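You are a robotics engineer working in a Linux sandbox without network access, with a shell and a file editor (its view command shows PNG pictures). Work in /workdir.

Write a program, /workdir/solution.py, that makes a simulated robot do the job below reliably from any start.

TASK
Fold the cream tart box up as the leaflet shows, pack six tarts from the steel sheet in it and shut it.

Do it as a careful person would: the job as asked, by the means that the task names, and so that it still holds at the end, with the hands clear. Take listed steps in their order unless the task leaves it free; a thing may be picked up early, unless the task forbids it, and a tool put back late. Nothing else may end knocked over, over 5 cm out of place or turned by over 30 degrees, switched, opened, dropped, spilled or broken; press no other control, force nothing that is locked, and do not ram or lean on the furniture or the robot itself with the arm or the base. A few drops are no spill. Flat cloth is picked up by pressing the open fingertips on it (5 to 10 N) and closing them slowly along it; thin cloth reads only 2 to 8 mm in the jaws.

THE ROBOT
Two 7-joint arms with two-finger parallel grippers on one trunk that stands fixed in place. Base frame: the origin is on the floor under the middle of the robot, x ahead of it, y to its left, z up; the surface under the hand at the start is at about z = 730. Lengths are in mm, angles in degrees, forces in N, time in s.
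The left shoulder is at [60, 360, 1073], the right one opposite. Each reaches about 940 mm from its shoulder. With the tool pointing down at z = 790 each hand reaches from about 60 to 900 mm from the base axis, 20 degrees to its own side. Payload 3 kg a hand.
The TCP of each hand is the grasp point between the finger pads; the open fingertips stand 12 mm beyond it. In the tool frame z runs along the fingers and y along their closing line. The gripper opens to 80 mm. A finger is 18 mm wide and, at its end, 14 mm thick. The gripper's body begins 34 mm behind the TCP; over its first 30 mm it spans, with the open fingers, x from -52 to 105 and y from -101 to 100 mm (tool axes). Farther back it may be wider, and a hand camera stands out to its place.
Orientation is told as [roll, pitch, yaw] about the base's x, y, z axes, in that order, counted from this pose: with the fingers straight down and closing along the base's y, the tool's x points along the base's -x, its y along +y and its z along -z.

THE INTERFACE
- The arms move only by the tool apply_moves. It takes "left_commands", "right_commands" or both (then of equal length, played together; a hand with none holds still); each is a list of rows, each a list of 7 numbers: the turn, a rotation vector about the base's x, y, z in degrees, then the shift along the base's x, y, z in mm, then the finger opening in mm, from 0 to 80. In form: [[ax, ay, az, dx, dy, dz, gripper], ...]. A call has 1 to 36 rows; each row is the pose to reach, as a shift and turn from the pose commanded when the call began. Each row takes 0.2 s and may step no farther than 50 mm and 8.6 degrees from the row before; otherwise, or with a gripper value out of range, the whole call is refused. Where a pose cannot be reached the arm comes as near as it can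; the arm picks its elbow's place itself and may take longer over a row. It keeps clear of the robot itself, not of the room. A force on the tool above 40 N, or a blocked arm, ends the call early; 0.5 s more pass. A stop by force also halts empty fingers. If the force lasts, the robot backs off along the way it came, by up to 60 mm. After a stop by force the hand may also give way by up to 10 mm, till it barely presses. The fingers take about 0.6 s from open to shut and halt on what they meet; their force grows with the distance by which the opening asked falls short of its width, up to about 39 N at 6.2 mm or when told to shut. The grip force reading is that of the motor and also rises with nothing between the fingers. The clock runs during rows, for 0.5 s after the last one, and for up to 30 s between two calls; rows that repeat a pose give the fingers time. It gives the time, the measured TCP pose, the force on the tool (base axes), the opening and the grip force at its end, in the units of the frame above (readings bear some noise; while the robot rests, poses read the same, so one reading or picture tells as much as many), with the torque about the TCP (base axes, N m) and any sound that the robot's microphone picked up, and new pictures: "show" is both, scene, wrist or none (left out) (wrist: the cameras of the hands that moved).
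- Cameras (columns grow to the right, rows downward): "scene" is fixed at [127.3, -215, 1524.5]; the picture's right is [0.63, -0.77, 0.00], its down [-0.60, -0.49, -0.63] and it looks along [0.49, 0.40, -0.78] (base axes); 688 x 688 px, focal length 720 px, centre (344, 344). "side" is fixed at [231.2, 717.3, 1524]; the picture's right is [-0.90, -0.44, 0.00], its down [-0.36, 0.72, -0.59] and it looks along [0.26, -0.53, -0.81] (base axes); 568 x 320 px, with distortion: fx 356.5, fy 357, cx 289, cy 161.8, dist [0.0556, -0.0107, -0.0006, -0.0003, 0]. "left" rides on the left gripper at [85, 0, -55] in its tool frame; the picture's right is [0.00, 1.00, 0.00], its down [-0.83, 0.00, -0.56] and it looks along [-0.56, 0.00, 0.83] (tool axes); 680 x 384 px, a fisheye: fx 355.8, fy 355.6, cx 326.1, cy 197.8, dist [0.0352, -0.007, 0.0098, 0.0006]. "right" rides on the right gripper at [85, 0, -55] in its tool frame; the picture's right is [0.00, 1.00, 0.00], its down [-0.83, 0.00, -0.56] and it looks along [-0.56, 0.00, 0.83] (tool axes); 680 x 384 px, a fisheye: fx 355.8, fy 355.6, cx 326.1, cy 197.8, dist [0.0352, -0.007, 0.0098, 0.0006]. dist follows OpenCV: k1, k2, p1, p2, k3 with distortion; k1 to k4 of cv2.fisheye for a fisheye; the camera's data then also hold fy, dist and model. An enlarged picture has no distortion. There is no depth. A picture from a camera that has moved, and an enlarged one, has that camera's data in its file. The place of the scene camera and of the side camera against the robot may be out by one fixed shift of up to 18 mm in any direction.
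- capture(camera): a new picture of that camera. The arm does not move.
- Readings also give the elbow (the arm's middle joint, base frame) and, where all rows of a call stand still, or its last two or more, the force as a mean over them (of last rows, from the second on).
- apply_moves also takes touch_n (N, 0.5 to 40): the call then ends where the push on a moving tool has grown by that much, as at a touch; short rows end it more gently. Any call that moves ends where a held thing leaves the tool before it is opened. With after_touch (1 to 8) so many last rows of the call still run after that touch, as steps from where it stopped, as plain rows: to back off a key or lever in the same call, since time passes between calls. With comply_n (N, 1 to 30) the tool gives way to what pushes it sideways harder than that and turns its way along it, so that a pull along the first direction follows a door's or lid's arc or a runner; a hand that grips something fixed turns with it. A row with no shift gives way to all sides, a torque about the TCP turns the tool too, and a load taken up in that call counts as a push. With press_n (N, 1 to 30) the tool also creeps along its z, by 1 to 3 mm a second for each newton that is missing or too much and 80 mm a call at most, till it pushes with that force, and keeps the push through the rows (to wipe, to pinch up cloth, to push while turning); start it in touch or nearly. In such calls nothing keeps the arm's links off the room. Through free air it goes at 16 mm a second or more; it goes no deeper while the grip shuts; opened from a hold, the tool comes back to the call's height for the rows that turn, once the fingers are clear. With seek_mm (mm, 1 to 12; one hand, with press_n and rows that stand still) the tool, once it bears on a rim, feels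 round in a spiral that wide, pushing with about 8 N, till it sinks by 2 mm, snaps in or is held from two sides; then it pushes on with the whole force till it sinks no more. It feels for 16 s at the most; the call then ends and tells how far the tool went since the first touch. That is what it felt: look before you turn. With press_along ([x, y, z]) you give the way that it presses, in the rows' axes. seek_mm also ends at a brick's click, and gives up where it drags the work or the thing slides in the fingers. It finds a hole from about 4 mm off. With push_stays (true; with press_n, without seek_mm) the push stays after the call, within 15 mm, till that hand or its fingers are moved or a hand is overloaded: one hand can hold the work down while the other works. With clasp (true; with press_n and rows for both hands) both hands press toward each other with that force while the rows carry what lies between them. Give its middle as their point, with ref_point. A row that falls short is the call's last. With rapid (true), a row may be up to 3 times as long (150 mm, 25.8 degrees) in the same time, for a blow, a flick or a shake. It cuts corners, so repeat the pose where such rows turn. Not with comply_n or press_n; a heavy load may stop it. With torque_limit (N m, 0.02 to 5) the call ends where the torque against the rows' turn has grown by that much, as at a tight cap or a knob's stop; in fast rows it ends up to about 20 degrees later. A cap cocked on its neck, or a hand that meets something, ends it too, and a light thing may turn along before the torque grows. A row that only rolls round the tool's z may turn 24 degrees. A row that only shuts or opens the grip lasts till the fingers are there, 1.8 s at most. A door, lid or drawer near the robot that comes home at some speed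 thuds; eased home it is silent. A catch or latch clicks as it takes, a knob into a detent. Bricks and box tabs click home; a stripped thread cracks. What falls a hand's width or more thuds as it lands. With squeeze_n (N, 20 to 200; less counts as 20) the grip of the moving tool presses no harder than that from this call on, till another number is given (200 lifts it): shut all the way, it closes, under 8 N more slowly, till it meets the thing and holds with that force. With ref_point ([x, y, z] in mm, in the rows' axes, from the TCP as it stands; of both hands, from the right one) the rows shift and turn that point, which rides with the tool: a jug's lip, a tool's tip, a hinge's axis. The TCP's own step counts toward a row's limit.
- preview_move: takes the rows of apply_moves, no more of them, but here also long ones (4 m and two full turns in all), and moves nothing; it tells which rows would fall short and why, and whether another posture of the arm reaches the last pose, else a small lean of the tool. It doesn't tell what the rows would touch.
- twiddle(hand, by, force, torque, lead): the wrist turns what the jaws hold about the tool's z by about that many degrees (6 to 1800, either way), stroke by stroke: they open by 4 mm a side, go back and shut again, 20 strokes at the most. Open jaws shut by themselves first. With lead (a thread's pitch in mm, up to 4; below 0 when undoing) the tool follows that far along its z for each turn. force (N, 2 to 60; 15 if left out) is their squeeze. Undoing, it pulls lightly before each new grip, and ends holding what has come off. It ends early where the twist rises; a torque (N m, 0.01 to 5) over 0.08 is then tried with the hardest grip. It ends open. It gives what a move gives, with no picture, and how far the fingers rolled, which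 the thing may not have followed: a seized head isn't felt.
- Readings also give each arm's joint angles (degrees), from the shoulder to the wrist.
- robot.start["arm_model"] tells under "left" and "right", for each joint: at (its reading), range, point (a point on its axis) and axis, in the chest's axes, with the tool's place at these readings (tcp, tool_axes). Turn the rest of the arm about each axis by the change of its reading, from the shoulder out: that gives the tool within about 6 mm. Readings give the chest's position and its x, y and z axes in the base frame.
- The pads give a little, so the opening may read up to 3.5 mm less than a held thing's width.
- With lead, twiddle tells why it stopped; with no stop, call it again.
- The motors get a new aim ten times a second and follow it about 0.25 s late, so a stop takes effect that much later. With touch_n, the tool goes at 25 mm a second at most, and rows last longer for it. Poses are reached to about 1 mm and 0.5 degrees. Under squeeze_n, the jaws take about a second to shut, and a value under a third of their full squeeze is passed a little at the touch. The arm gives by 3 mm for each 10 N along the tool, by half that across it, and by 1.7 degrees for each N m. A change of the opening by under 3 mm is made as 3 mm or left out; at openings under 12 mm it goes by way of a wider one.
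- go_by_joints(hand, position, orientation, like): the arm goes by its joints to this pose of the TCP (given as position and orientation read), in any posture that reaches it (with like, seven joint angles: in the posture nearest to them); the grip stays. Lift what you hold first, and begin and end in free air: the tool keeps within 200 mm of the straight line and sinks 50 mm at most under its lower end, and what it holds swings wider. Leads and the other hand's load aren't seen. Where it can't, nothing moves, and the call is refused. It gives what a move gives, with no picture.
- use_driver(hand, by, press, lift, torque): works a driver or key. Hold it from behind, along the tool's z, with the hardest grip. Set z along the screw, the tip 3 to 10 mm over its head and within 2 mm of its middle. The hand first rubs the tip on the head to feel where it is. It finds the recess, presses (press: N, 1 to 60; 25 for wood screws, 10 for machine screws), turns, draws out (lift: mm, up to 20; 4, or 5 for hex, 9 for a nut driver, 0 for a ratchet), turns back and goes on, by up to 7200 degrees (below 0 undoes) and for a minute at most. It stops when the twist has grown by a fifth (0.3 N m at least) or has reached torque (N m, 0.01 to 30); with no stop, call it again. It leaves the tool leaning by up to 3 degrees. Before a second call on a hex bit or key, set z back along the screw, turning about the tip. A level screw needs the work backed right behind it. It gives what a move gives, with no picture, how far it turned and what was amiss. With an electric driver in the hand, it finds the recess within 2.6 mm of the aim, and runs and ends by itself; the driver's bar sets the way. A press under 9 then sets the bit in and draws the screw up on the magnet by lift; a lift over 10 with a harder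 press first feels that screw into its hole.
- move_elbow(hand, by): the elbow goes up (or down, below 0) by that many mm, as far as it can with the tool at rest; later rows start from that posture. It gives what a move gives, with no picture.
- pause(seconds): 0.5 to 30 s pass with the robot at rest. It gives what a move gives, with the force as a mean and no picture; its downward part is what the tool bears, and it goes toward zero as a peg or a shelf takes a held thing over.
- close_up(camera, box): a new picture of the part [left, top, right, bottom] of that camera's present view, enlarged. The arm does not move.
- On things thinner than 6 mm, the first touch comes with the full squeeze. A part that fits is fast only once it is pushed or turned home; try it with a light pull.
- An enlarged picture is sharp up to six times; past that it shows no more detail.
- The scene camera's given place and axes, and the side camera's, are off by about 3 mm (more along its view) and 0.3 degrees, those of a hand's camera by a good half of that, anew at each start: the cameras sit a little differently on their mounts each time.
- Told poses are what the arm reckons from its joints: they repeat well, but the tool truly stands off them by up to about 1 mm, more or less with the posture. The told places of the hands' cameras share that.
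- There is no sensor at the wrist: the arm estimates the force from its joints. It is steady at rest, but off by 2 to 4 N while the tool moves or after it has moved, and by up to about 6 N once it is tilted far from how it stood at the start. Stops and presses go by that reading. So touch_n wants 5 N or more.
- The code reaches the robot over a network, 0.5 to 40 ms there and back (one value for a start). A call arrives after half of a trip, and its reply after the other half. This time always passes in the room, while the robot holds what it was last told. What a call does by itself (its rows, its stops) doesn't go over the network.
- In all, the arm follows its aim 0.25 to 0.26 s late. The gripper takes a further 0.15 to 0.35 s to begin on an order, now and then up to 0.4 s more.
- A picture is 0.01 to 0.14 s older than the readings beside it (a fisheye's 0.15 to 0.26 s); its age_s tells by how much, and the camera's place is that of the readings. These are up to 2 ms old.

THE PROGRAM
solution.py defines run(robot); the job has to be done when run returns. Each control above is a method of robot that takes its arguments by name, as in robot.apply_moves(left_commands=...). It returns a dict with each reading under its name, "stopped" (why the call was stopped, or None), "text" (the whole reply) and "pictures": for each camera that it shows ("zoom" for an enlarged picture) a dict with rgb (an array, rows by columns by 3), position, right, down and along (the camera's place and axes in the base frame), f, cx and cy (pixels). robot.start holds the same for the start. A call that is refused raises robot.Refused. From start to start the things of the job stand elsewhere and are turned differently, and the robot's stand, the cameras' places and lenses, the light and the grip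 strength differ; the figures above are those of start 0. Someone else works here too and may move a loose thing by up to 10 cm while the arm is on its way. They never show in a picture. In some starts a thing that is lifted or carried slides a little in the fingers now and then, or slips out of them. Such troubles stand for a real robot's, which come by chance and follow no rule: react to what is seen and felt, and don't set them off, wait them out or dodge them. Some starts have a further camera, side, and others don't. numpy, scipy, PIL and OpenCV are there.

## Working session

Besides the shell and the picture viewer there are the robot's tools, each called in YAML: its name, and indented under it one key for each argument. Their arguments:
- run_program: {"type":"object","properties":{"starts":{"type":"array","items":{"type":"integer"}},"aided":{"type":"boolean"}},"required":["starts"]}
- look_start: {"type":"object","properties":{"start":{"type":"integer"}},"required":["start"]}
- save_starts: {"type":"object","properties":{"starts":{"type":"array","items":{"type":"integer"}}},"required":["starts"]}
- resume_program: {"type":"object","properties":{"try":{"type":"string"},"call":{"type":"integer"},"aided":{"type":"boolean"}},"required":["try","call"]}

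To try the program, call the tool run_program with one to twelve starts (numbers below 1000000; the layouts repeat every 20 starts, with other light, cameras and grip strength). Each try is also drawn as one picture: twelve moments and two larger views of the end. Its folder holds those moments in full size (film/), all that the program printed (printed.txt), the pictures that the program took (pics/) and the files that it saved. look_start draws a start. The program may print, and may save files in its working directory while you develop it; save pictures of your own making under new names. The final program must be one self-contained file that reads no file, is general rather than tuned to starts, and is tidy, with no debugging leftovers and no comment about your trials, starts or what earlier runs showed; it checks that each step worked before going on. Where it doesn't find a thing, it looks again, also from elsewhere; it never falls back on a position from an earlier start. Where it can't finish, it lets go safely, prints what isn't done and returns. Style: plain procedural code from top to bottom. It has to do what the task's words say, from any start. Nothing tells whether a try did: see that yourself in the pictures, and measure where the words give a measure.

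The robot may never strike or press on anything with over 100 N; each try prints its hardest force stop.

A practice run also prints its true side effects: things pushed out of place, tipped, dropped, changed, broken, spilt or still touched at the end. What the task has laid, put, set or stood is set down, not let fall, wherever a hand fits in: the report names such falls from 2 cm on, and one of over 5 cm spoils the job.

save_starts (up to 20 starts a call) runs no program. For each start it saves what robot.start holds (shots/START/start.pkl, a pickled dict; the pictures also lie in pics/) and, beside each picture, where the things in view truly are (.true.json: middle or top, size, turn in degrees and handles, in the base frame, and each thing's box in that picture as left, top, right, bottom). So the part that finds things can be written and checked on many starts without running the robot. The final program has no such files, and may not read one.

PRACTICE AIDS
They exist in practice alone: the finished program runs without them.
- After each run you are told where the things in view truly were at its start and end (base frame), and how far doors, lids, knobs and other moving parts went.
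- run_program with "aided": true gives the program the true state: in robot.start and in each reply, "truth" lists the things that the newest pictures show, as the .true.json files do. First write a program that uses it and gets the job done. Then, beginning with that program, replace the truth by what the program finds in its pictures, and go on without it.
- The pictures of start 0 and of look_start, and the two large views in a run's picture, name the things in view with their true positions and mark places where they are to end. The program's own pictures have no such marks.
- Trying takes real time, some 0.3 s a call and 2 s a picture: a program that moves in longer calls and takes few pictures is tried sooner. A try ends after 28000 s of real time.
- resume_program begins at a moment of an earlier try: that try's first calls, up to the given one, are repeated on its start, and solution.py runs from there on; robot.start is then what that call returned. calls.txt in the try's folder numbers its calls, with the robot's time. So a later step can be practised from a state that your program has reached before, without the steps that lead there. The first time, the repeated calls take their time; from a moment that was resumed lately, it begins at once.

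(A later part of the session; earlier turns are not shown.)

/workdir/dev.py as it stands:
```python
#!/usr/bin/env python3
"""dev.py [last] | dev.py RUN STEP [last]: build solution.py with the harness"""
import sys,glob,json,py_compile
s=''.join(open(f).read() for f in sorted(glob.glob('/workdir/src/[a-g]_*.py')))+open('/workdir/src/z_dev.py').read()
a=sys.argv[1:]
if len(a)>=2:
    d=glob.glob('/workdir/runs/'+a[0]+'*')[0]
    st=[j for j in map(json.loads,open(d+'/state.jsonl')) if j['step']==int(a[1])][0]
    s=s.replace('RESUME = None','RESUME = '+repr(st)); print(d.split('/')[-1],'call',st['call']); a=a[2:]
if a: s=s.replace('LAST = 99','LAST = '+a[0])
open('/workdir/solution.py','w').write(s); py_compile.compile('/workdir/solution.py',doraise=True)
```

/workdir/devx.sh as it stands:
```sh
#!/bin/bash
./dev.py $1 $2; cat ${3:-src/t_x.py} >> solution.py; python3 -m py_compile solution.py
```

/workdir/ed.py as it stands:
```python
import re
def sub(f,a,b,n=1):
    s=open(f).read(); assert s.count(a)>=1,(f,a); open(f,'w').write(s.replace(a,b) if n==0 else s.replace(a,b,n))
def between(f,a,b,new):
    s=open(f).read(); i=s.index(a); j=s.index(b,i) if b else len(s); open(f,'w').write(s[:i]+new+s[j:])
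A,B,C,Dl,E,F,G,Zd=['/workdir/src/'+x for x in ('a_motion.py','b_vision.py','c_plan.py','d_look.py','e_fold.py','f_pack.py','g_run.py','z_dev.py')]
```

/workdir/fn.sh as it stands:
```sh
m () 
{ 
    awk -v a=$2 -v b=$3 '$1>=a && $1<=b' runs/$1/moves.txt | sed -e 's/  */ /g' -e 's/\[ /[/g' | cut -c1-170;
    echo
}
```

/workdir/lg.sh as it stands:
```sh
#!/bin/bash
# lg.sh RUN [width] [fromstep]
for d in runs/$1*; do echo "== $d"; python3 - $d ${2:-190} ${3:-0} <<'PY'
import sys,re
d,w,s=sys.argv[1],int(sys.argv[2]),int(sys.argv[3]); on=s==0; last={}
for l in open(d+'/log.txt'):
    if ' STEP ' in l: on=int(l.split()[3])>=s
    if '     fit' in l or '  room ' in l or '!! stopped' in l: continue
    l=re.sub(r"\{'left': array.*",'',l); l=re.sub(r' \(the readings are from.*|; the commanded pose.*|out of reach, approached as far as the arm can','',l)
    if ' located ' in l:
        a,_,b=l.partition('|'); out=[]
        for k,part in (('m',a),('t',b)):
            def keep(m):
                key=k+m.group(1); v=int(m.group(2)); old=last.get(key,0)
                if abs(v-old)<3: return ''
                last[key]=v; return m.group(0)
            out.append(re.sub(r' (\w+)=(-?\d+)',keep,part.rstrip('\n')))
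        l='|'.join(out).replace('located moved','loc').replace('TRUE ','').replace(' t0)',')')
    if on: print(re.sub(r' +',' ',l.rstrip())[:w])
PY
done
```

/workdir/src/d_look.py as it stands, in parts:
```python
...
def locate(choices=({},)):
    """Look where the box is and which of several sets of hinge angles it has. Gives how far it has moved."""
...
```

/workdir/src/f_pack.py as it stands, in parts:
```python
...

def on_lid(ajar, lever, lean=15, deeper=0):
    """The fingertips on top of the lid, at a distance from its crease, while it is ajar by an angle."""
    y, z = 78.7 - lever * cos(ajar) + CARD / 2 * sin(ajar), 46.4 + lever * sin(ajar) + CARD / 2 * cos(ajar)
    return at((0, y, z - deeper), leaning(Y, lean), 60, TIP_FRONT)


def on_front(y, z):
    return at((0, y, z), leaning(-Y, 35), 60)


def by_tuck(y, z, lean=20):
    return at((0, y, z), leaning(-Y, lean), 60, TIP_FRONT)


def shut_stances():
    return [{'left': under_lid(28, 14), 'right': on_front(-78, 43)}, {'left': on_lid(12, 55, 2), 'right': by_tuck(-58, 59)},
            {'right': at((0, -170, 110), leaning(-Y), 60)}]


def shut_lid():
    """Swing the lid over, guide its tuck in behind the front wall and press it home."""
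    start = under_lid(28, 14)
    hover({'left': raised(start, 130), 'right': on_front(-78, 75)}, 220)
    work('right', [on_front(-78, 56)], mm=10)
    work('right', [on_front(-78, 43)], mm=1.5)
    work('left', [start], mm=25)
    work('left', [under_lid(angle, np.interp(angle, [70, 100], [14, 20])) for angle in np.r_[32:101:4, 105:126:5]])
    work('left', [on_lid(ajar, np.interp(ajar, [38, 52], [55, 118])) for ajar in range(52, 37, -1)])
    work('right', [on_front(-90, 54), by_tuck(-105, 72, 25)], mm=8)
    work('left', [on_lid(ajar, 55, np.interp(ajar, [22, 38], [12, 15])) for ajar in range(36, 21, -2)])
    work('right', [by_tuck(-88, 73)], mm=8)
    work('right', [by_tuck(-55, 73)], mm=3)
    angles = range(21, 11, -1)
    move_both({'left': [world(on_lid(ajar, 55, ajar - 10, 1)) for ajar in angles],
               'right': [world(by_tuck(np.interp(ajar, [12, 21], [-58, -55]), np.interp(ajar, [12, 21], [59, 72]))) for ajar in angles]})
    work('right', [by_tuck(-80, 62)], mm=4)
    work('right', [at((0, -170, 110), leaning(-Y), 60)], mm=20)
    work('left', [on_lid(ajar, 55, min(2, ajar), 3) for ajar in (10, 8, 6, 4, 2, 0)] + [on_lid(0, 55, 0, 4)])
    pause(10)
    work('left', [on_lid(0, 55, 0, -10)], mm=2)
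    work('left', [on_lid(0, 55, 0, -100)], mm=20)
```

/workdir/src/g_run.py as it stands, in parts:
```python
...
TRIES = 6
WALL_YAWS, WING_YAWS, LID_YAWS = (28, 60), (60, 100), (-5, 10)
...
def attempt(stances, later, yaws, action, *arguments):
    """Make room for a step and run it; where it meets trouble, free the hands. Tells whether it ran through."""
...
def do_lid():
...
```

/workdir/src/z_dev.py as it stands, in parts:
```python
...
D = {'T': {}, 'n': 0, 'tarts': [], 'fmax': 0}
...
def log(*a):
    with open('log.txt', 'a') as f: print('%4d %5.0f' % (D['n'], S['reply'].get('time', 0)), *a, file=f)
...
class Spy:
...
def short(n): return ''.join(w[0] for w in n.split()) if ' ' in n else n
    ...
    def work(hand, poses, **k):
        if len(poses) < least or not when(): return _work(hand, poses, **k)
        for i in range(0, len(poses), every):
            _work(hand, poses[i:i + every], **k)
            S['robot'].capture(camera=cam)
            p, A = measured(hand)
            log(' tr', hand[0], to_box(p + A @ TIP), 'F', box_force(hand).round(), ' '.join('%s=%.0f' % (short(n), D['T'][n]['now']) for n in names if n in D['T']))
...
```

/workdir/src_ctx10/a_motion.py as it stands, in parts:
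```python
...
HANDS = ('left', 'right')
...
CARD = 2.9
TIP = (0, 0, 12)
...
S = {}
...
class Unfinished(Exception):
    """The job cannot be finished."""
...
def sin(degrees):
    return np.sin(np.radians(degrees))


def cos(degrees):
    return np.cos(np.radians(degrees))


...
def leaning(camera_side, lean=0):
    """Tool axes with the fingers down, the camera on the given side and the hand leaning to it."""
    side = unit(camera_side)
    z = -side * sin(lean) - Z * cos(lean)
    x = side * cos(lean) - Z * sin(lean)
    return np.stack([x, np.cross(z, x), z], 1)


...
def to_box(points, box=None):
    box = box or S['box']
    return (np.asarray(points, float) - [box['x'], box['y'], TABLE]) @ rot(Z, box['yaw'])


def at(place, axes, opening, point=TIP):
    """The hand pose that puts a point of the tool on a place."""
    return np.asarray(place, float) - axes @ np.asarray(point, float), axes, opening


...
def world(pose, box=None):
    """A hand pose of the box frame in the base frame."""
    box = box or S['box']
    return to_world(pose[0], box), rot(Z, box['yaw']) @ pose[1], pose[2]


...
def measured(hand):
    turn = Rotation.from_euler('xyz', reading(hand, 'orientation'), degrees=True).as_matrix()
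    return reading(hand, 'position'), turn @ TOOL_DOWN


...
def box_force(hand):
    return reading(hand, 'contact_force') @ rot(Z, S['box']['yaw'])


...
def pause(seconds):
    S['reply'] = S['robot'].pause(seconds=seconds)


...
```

```bash
cd /workdir && . fn.sh; m 097_start21 509 530; sed -n '/^def shut/,/^def run/p' runs/062_start6/solution.py | cut -c1-260; cat runs/062_start6/printed.txt | cut -c1-150 | tail -50
```

```text
509 929.3 go L* [0.7 246. 206. ] F [-2.2 1.5 -0.8] g60.5/0.1 sw -7 ey 352 | R* [0.1 -78. 74.8] F [0.2 -0.1 0.7] g59.6/0.1 sw -64 ey -156 | 
512 930.4 shut_lid L [0.6 246.1 206.1] F [-2.6 1.7 0. ] g60.5/0.0 sw -7 ey 352 | R* [-0.3 -78.3 56.2] F [0.3 0.3 0.9] g59.6/0.2 sw -67 ey -150 | 
513 932.7 shut_lid L [0.5 246. 206.2] F [-2.4 1.8 0. ] g60.5/0.1 sw -7 ey 352 | R* [0.2 -78.4 47.8] F [-2.1 -0.8 10.3] g59.4/0.0 sw -69 ey -147 | 
514 934.4 shut_lid L* [-1. 246.5 75.8] F [-0.1 2.3 -0.7] g60.5/0.1 sw -24 ey 409 | R [0.2 -78.4 47.8] F [-2.9 -1.3 11.6] g59.4/0.1 sw -69 ey -147 | 
515 939.5 shut_lid L* [-0.9 18.4 146.5] F [-0.4 3.7 -0.6] g60.5/0.0 sw -26 ey 339 | R [0.3 -78.6 47.6] F [-2.2 -0.9 10.5] g59.4/0.1 sw -69 ey -147 | 
516 944.5 shut_lid L* [-0.6 45.3 79.6] F [-1. 3.1 2.5] g60.5/0.6 sw -54 ey 205 | R [0.7 -78.4 47.7] F [-1.2 -0.5 10.8] g59.6/0.0 sw -69 ey -147 | 
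517 946.5 shut_lid L [-0.3 45.4 79.6] F [-0.5 3.2 2.4] g60.5/0.1 sw -54 ey 205 | R* [0.2 -113.5 68.2] F [0.6 0. -0.2] g59.6/0.0 sw -49 ey -155 | 
518 948.6 shut_lid L* [-0.3 37.3 66.8] F [-1.6 1.7 1.6] g60.5/0.0 sw -57 ey 189 | R [0.1 -113.6 68.3] F [1.4 -0.5 0.6] g59.6/0.1 sw -49 ey -155 | 
519 949.7 shut_lid L [-0.3 37.4 66.9] F [-2.3 1.6 1.9] g60.5/0.0 sw -57 ey 189 | R* [-0.1 -96.9 69.8] F [0.5 -0.6 0.6] g59.6/0.0 sw -39 ey -140 | 
520 952.4 shut_lid L [-0. 39.3 70. ] F [-2.8 4.1 13.2] g60.5/0.0 sw -56 ey 192 | R* [0. -65.2 67.9] F [1.9 -2.9 -3.4] g59.6/0.0 sw -36 ey -126 | 
521 953.9 shut_lid L* [-0.1 37.1 65.3] F [-0.6 3.7 2.8] g60.5/0.5 sw -57 ey 183 | R* [0.4 -65.6 63.7] F [0.9 -2.1 0.4] g59.6/0.1 sw -37 ey -125 | 
522 955.7 shut_lid L [-0.8 36.5 64.6] F [-1.2 2.6 -0.9] g60.5/0.0 sw -57 ey 182 | R* [0.2 -87.1 66. ] F [2.2 -0.8 1.1] g59.6/0.0 sw -38 ey -136 | 
523 957.2 shut_lid L [-0.8 36.6 64.9] F [-1.7 2.1 1. ] g60.5/0.0 sw -57 ey 182 | R* [-0.1 -168.4 117.1] F [0.4 2. 0.9] g59.6/0.0 sw -14 ey -162 | 
524 959.1 shut_lid L* [-0.4 35.3 52.6] F [-0.7 0.3 8.9] g60.5/0.1 sw -59 ey 166 | R [-0.2 -168.9 117.1] F [0.9 1.1 0.5] g59.6/0.1 sw -14 ey -162 | 
526 971.5 shut_lid L* [-0.5 35.3 64.3] F [-0.7 2. -1.3] g60.5/0.1 sw -56 ey 175 | R [-0. -168.7 117. ] F [1. 1.1 0.5] g59.6/0.0 sw -14 ey -162 | 
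527 973.0 shut_lid L* [-0.7 35.4 154.3] F [-1.8 0.7 -1.6] g60.5/0.1 sw -43 ey 169 | R [-0. -168.7 117. ] F [0.5 1.1 0.6] g59.6/0.0 sw -14 ey -162 | 
528 976.0 go L* [13.4 204.8 286.4] F [-1.5 0.7 -0.6] g80.0/0.1 sw -25 ey 189 | R* [-9.2 -65.5 287. ] F [1.1 0.9 0. ] g79.8/0.0 sw -9 ey -171 | 

def shut():
    W,P='left','right'
    hold=lambda z:at([0,-76,z],lean(-Y,30),60)
    go(**{P:hold(110)}); mv(P,[hold(55)],mm=15); mv(P,[hold(45)],mm=1.5); rq('hold',P)
    p=lidpose(30); go(**{W:p},z=900)
    mv(W,[lidpose(t) for t in np.arange(35,101,5)]); rq('100',W)
    mv(W,[lidpose(t) for t in np.arange(105,126,5)]); rq('125',W)
    mv(P,[at([0,-110,70],lean(-Y,30),60),at([0,-220,130],lean(-Y,0),60)],mm=25); rq('away',W)
    for ts in ((130,135,140,145,150),(154,158,161,163),(165,167,169),(171,173,175),(177,179,180)):
        mv(W,[lidpose(t,min(15,180-t)) for t in ts]); rq('%d'%ts[-1],W)
    mv(W,[lidpose(180,0,dz=-3)],mm=1); rq('press',W); S['robot'].pause(seconds=10)
    mv(W,[lidpose(180,0,dz=10)],mm=3); rq('up10',W)
    mv(W,[lidpose(180,0,dz=40),lidpose(180,0,dz=140)],mm=10); rq('up',W)
    S['robot'].pause(seconds=10); rq('later',W)
def tarts(targets):
    h='right'; r=S['robot'].capture(camera='scene')
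    T=[t['centre'] for t in r['truth'] if t['name']=='tart']; print(T)
    spots=[(-52,30,-45),(0,30,45),(52,30,45),(-52,-26,45),(0,-26,45),(52,-26,45)]
    for c,(x,y,a),g in zip(sorted(T,key=lambda c:-c[1]),spots,targets):
        R=BR(rot(UP,a)@lean(-Y,0)); P=lambda z,g:(np.array([c[0],c[1],730+z+12.]),R,g); Q=lambda z,g:(B([x,y,z+12]),R,g)
        go(**{h:P(60,60)},z=850); sync(h); mv(h,[P(8,60)],mm=15); mv(h,[P(8,48)]*3); s='%.1f/%.1f'%(gap(h),gf(h)); mv(h,[P(8,g)]*5); s+=' g%.1f: %.1f/%.1f'%(g,gap(h),gf(h))
        mv(h,[P(14,g)],mm=3); mv(h,[P(90,g)],mm=15); s+=' up %.1f/%.1f F%s'%(gap(h),gf(h),force(h))
        mv(h,[Q(90,g)],mm=25); mv(h,[Q(12,g)],mm=15); mv(h,[Q(7,g)],mm=2); s+=' dn %.1f/%.1f %s'%(gap(h),gf(h),(S['r']['stopped'] or '')[:50])
        mv(h,[Q(7,48)]*4); mv(h,[Q(90,48)],mm=15); print(s)
    go(right=(np.array([560,-150,900.]),rot(UP,90)@R0,80)); r=S['robot'].capture(camera='scene')
    print([local(t['centre']).round() for t in r['truth'] if t['name']=='tart'])
def onlid(beta,lever,ln=15,dz=0):
    b=np.radians(beta); y=76.5-lever*np.cos(b)+1.45*np.sin(b); z=46.45+lever*np.sin(b)+1.45*np.cos(b)
    return at([0,y,z+dz],lean(Y,ln),60,(-9,0,12))
def ontuck(beta,th,rho,dy=0):
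    b,t=np.radians([beta,th]); a=143+rho*np.cos(t)+1.45*np.sin(t); d=rho*np.sin(t)-1.45*np.cos(t)
    return at([0,76.5-a*np.cos(b)-d*np.sin(b)+dy,46.45+a*np.sin(b)-d*np.cos(b)],lean(-Y,20),60,(-9,0,12))
def shut():
    W,P='left','right'
    hold=lambda z:at([0,-78,z],lean(-Y,35),60)
    go(**{P:hold(58)},z=800); sync(P); mv(P,[hold(44)],mm=1.5); rq('hold',P)
    p=lidpose(28,s=14); go(**{W:p},z=900)
    mv(W,[lidpose(t,s=np.interp(t,[70,100],[14,20])) for t in np.arange(32,101,4)]); rq('100',W)
    mv(W,[lidpose(t) for t in np.arange(105,136,5)]); S['robot'].pause(seconds=5); rq('135',W)
    mv(P,[at([0,-90,52],lean(-Y,35),60),at([0,-125,80],lean(-Y,20),60)],mm=8); rq('away',W)
    mv(W,[onlid(b,np.interp(b,[21,45],[52,123]),np.interp(b,[21,45],[12,15])) for b in np.arange(43,20.9,-2)]); rq('21',W)
    mv(P,[ontuck(21,60,25,-12),ontuck(21,60,25)],mm=8); rq('near',P)
    mv(P,[ontuck(21,t,25) for t in np.arange(64,103,4.2)]); rq('in',P); rq('  ',W)
    bs=np.arange(20,11.9,-1)
    move(**{W:[onlid(b,52,b-6,-1.5) for b in bs],P:[ontuck(b,102,np.interp(b,[12,21],[20,25])) for b in bs]}); rq('12',P); rq('  ',W)
    mv(W,[onlid(b,52,min(5,b),-2.5) for b in (11,10,9)]); rq('9',P)
    mv(P,[ontuck(12,102,20,-20),at([0,-200,110],lean(-Y,0),60)],mm=12); rq('away',W)
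    mv(W,[onlid(b,52,min(3,b),-3) for b in (8,6,4,2,0)]); rq('0',W)
    S['robot'].pause(seconds=10)
    mv(W,[onlid(0,52,0,10)],mm=2); rq('up10',W)
    mv(W,[onlid(0,125,0,20),onlid(0,125,0,8)],mm=15);mv(W,[onlid(0,125,0,-3)],mm=2); rq('press',W); S['robot'].pause(seconds=5)
    mv(W,[onlid(0,125,0,10),onlid(0,125,0,140)],mm=10); rq('up',W)
    S['robot'].pause(seconds=20); rq('later',W)
def onlid(beta,lever,ln=15,dz=0):
    b=np.radians(beta); y=78.7-lever*np.cos(b)+1.45*np.sin(b); z=46.4+lever*np.sin(b)+1.45*np.cos(b)
    return at([0,y,z+dz],lean(Y,ln),60,(-9,0,12))
def shut():
    W,P='left','right'
    hold=lambda z:at([0,-78,z],lean(-Y,35),60)
    guide=lambda y,z,ln=20:at([0,y,z],lean(-Y,ln),60,(-9,0,12))
    go(**{P:hold(58)},z=800); sync(P); mv(P,[hold(43)],mm=1.5); rq('hold',P)
    p=lidpose(28,s=14); go(**{W:p},z=900)
    mv(W,[lidpose(t,s=np.interp(t,[70,100],[14,20])) for t in np.arange(32,101,4)]+[lidpose(t) for t in np.arange(105,126,5)]); rq('125',W)
    mv(W,[onlid(b,np.interp(b,[38,52],[55,118])) for b in np.arange(52,37.9,-1)]); rq('38',W)
    move(**{P:[at([0,-90,54],lean(-Y,35),60),guide(-105,72,25)]},mm=8)
    mv(W,[onlid(b,55,np.interp(b,[22,38],[12,15])) for b in np.arange(36,21.9,-2)]); rq('22',W)
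    mv(P,[guide(-88,73)],mm=8); mv(P,[guide(-55,73)],mm=3); rq('in',P); rq('  ',W)
    bs=np.arange(21,11.9,-1)
    move(**{W:[onlid(b,55,b-10,-1) for b in bs],P:[guide(np.interp(b,[12,21],[-58,-55]),np.interp(b,[12,21],[59,72])) for b in bs]}); rq('12',P); rq('  ',W)
    mv(P,[guide(-80,62)],mm=4); mv(P,[at([0,-200,110],lean(-Y,0),60)],mm=20); rq('away',W)
    mv(W,[onlid(b,55,min(2,b),-3) for b in (10,8,6,4,2,0)]); rq('0',W)
    mv(W,[onlid(0,55,0,-5)],mm=1); rq('0',W)
    S['robot'].pause(seconds=10)
    mv(W,[onlid(0,55,0,10)],mm=2); rq('up10',W)
    mv(W,[onlid(0,55,0,140)],mm=10); rq('up',W)
    S['robot'].pause(seconds=30); rq('later',W)
def run(robot):
frame [484. 169.] 0.0
hold F [-2.6  0.   5.4] tip [ -0.  -78.4  46.5] [0. 0.] t 0 lidflap=65 [] 
125 F [ 0.3  2.6 -0.1] tip [ -1.1  18.3 145.8] [0. 0.] t 0 lidflap=65 lid=34 [] 
38 F [-0.3  0.9  4. ] tip [ 0.  45.2 80. ] [0. 0.] t 0 lidflap=65 lid=50 backwall=90 [] 
22 F [-2.1  1.1  2.8] tip [-0.2 37.1 67.5] [ 0. -2.] t 0 lidflap=65 lid=65 backwall=90 [] 
in F [ 2.3 -4.3 -4.3] tip [  0.4 -65.6  68.2] [ 0. -3.] t 0 lidflap=108 lid=61 backwall=91 [] 
   F [-4.2  5.7 14.5] tip [-0.1 38.6 70.8] [ 0. -3.] t 0 lidflap=108 lid=61 backwall=91 [] 
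12 F [-0.2 -3.1 -1.1] tip [  0.6 -67.8  55.9] [ 1. -2.] t 0 lidflap=119 lid=79 backwall=88 [] 
   F [0.9 3.7 5.4] tip [ 0.5 35.8 59.3] [ 1. -2.] t 0 lidflap=119 lid=79 backwall=88 [] 
away F [0.  1.7 1.7] tip [ 0.1 34.5 58.2] [ 0. -3.] t 0 lidflap=94 lid=80 backwall=89 [] 
0 F [-1.2  2.5  5.7] tip [ 0.2 33.1 46.8] [ 0. -3.] t 0 lidflap=94 lid=94 backwall=89 [] 
0 F [-2.8  2.9 10.9] tip [ 0.3 33.1 46.6] [ 1. -3.] t 0 lidflap=94 lid=94 backwall=89 [] 
up10 F [0.7 0.2 0.7] tip [-0.4 32.3 57.5] [ 0. -3.] t 0 lidflap=94 lid=94 backwall=88 [] 
up F [ 0.1 -0.8  0.5] tip [ -0.8  32.8 187. ] [ 0. -3.] t 0 lidflap=86 lid=94 backwall=88 [] 
later F [ 0.1 -0.8  0.5] tip [ -0.8  32.8 187. ] [ 0. -3.] t 0 lidflap=86 lid=94 backwall=88 [] 
```

```bash
cd /workdir && python3 - <<'E'
from ed import *
between(F,"def on_lid","def on_front",'''def on_lid(ajar, lever, deeper=0):
    """The fingertips on top of the lid, at a distance from its crease, while it is ajar by an angle."""
    lean = np.interp(ajar, [38, 52], [25, 15])
    over = CARD / 2 + 9 * abs(sin(lean - ajar))
    y, z = 78.7 - lever * cos(ajar) + over * sin(ajar), 46.4 + lever * sin(ajar) + over * cos(ajar)
    return at((0, y, z - deeper), leaning(Y, lean), 60)


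''')
sub(F,"on_lid(12, 55, 2)","on_lid(12, 50)")
between(F,"    work('left', [on_lid(ajar, np.interp(ajar, [38, 52]",None,'''    work('left', [on_lid(ajar, np.interp(ajar, [38, 52], [50, 112])) for ajar in range(52, 37, -1)])
    work('right', [on_front(-90, 54), by_tuck(-105, 72, 25)], mm=8)
    work('left', [on_lid(ajar, 50) for ajar in range(36, 21, -2)])
    work('right', [by_tuck(-88, 73)], mm=8)
    work('right', [by_tuck(-55, 73)], mm=3)
    angles = range(21, 11, -1)
    move_both({'left': [world(on_lid(ajar, 50, 1)) for ajar in angles],
               'right': [world(by_tuck(np.interp(ajar, [12, 21], [-58, -55]), np.interp(ajar, [12, 21], [59, 72]))) for ajar in angles]})
    work('right', [by_tuck(-80, 62)], mm=4)
    work('right', [at((0, -170, 110), leaning(-Y), 60)], mm=20)
    work('left', [on_lid(ajar, 50, 3) for ajar in (10, 8, 6, 4, 2, 0)] + [on_lid(0, 50, 4)])
    pause(10)
    work('left', [on_lid(0, 50, -10)], mm=2)
    work('left', [on_lid(0, 50, -100)], mm=20)
''')
E
cat > src/t_x.py <<'E'
_mb = move_both
def move_both(ways, **k):
    _mb(ways, **k)
    if any(x.name == 'shut_lid' for x in traceback.extract_stack()):
        S['robot'].capture(camera='scene'); S['robot'].capture(camera='right')
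        t = D['T']['cream tart box']
        log(' tr', ''.join(h[0] for h in ways), *[(to_box(measured(h)[0] + measured(h)[1] @ TIP)[1:].round().tolist(), box_force(h)[1:].round().tolist()) for h in HANDS], t['centre'][:2], ' '.join('%s=%.0f' % (short(n), D['T'][n]['now']) for n in ('back wall', 'lid', 'tuck', 'left wing', 'right wing') if n in D['T']))
E
./devx.sh 097_start21 13
```

```text
097_start21 call 508
```

resume_program:
  try: "097_start21"
  call: 508
  aided: true

```text
start 21: the program ran to its end; ended at 978 s after 55 calls; force stops 0; side effects: none; picture: runs/098_start21/film.png
truly, at the start (base frame, mm): cream tart box middle [488.0, 308.0, 731.0], turned 43.0 degrees; tart middle [587.0, 66.0, 744.0], turned -149.0 degrees; cream tart box inside top [487.0, 309.0, 733.0], turned 43.0 degrees; tart middle [451.0, 14.0, 744.0], turned 111.0 degrees; tart middle [477.0, -55.0, 744.0], turned 136.0 degrees; tart middle [545.0, -29.0, 744.0], turned -174.0 degrees; tart middle [519.0, 40.0, 744.0], turned 161.0 degrees; tart middle [613.0, -4.0, 744.0], turned -124.0 degrees; basket middle [505.0, -275.0, 748.0], turned -90.0 degrees; cream tart box right side middle [572.0, 385.0, 731.0], turned to 0.0 degrees (shut 90.0, open 0.0); cream tart box right back ear middle [505.0, 458.0, 731.0], turned to 0.0 degrees (shut 90.0, open 0.0); cream tart box back wall middle [421.0, 381.0, 731.0], turned to -0.0 degrees (shut 90.0, open 0.0); leaflet middle [765.0, 373.0, 863.0], turned -91.0 degrees; cream tart box right front ear middle [641.0, 310.0, 731.0], turned to -0.0 degrees (shut 90.0, open 0.0); cream tart box front wall middle [555.0, 235.0, 731.0], turned to -0.0 degrees (shut 90.0, open 0.0); cream tart box wall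 top middle [573.0, 216.0, 731.0], turned to -0.0 degrees (shut 90.0, open 0.0)
truly, at the end (base frame, mm): cream tart box middle [389.0, 270.0, 731.0], turned 5.0 degrees; tart middle [339.0, 294.0, 743.0], turned -151.0 degrees; cream tart box inside top [389.0, 271.0, 733.0], turned 5.0 degrees; tart middle [386.0, 298.0, 743.0], turned 160.0 degrees; tart middle [433.0, 303.0, 743.0], turned 108.0 degrees; tart middle [343.0, 245.0, 743.0], turned -127.0 degrees; tart middle [391.0, 250.0, 743.0], turned -177.0 degrees; tart middle [437.0, 253.0, 743.0], turned 134.0 degrees; cream tart box wall top middle [395.0, 196.0, 777.0], turned to 82.0 degrees (shut 90.0, open 0.0); cream tart box lid middle [388.0, 277.0, 776.0], turned to 93.3 degrees (shut 90.0, open 0.0); cream tart box lid flap middle [394.0, 205.0, 757.0], turned to 86.3 degrees (shut 90.0, open 0.0); cream tart box inner wall middle [395.0, 200.0, 755.0], turned to 97.0 degrees (shut 90.0, open 0.0); cream tart box front wall middle [395.0, 193.0, 754.0], turned to 89.4 degrees (shut 90.0, open 0.0); cream tart box left lid wing middle [302.0, 267.0, 759.0], turned to 91.5 degrees (shut 90.0, open 0.0); cream tart box left side middle [298.0, 262.0, 754.0], turned to 89.9 degrees (shut 90.0, open 0.0); cream tart box right lid wing middle [475.0, 281.0, 759.0], turned to 92.0 degrees (shut 90.0, open 0.0)
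truly, parts that move: cream tart box right side turns from 90 (shut) to 0 (open) degrees: 0 at the start, 0 to 89.5 on the way, 89.4 at the end; cream tart box right back ear turns from 90 (shut) to 0 (open) degrees: 0 at the start, 0 to 90 on the way, 89.3 at the end; cream tart box back wall turns from 90 (shut) to 0 (open) degrees: -0 at the start, -0 to 90.6 on the way, 87.2 at the end; cream tart box right front ear turns from 90 (shut) to 0 (open) degrees: -0 at the start, -0 to -0 on the way, -0 at the end; cream tart box front wall turns from 90 (shut) to 0 (open) degrees: -0 at the start, -0 to 90.1 on the way, 89.4 at the end; cream tart box wall top turns from 90 (shut) to 0 (open) degrees: -0 at the start, -0 to 82 on the way, 82 at the end; cream tart box lid flap turns from 90 (shut) to 0 (open) degrees: 68.4 at the start, 67.9 to 120.5 on the way, 86.3 at the end; cream tart box right lid wing turns from 90 (shut) to 0 (open) degrees: 92.1 at the start, 92 to 92.1 on the way, 92 at the end
The box is folded, packed and shut.
```

```bash
cd /workdir && ./lg.sh 098 170; tail -3 runs/098_start21/printed.txt
```

```text
== runs/098_start21
 508 925 STEP 13 do_lid
 511 929 tr lr ([246.0, 206.0], [1.0, -1.0]) ([-79.0, 75.0], [1.0, 1.0]) [388.0, 271.0] lid=6 tuck=68 lw=92 rw=92
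 516 930 tr r ([246.0, 206.0], [1.0, -0.0]) ([-77.0, 56.0], [0.0, 1.0]) [388.0, 271.0] lid=6 tuck=68 lw=92 rw=92
 519 933 tr r ([246.0, 206.0], [1.0, -0.0]) ([-78.0, 48.0], [-1.0, 10.0]) [388.0, 271.0] lid=6 tuck=68 lw=92 rw=92
 522 934 tr l ([246.0, 76.0], [3.0, -1.0]) ([-78.0, 48.0], [-2.0, 12.0]) [388.0, 271.0] lid=6 tuck=68 lw=92 rw=92
 525 940 tr l ([19.0, 146.0], [4.0, -1.0]) ([-78.0, 48.0], [-1.0, 10.0]) [388.0, 271.0] lid=33 tuck=68 lw=92 rw=92
 528 943 tr l ([41.0, 81.0], [3.0, 2.0]) ([-78.0, 48.0], [-2.0, 10.0]) [388.0, 271.0] bw=91 lid=49 tuck=68 lw=92 rw=92
 531 945 tr r ([42.0, 80.0], [4.0, 2.0]) ([-113.0, 68.0], [1.0, 0.0]) [388.0, 271.0] bw=90 lid=49 tuck=68 lw=92 rw=92
 534 947 tr l ([33.0, 68.0], [2.0, 2.0]) ([-113.0, 68.0], [0.0, -0.0]) [389.0, 270.0] bw=90 lid=64 tuck=68 lw=92 rw=92
 537 948 tr r ([33.0, 68.0], [1.0, 2.0]) ([-97.0, 69.0], [-0.0, 0.0]) [389.0, 270.0] bw=90 lid=64 tuck=68 lw=92 rw=92
 540 951 tr r ([35.0, 71.0], [6.0, 11.0]) ([-64.0, 67.0], [-3.0, -4.0]) [389.0, 270.0] bw=91 lid=60 tuck=107 lw=92 rw=92
 543 954 tr lr ([32.0, 61.0], [4.0, 6.0]) ([-66.0, 56.0], [-3.0, -1.0]) [389.0, 270.0] bw=89 lid=75 tuck=120 lw=92 rw=92
 546 956 tr r ([31.0, 60.0], [3.0, 3.0]) ([-88.0, 59.0], [-0.0, 0.0]) [389.0, 270.0] bw=90 lid=77 tuck=95 lw=92 rw=92
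 549 957 tr r ([31.0, 60.0], [3.0, 3.0]) ([-170.0, 110.0], [1.0, 1.0]) [389.0, 270.0] bw=90 lid=77 tuck=95 lw=92 rw=92
 552 959 tr l ([29.0, 50.0], [3.0, 8.0]) ([-170.0, 110.0], [1.0, 0.0]) [389.0, 270.0] bw=90 lid=93 tuck=88 lw=92 rw=92
 556 972 tr l ([29.0, 62.0], [2.0, -2.0]) ([-170.0, 110.0], [1.0, 0.0]) [389.0, 270.0] bw=87 lid=93 tuck=86 lw=92 rw=92
 559 973 tr l ([29.0, 152.0], [2.0, -1.0]) ([-169.0, 110.0], [1.0, -1.0]) [389.0, 270.0] bw=87 lid=93 tuck=86 lw=92 rw=92
 563 978 loc 1.7 (388.1 271.0 5.1) rs=89 ls=89 rbe=82 lbe=82 rfe=82 lfe=82 fw=89 wt=84 iw=95 lw=92 rw=89 tuck=66 bw=87 lid=89 | (389 270 5) tuck=86 lid=93 lw=92 rw=92 wt=
 563 978 PRINT The box is folded, packed and shut.
The box is folded, packed and shut.
```

View /workdir/runs/098_start21/film.png

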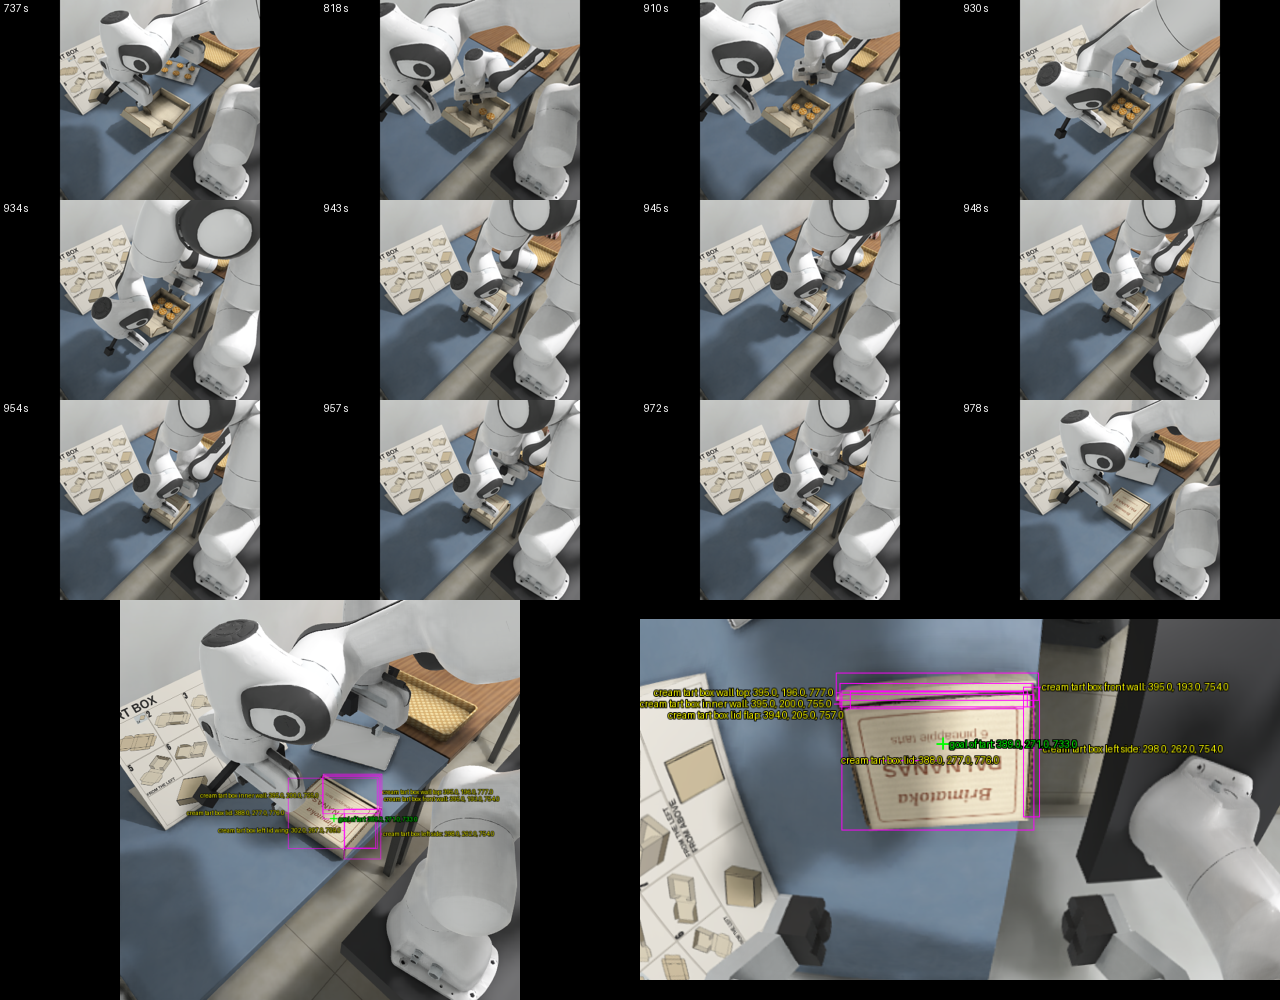

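```bash
cd /workdir && python3 - <<'E'
from ed import *
between(G,"def do_lid():","def steps",'''def do_lid():
    for _ in range(TRIES):
        attempt(shut_stances(), [], LID_YAWS, shut_lid)
        locate([{'back wall': a, 'lid': b} for a, b in ((88, 92), (84, 76), (75, 62), (63, 50), (58, 30), (50, 10), (35, 4))])
        if S['box']['back wall'] + S['box']['lid'] > 172:
            return
    raise Unfinished('the lid is not shut')


''')
E
./dev.py; cp -r src src_ctx11
```

```text
(no output)
```

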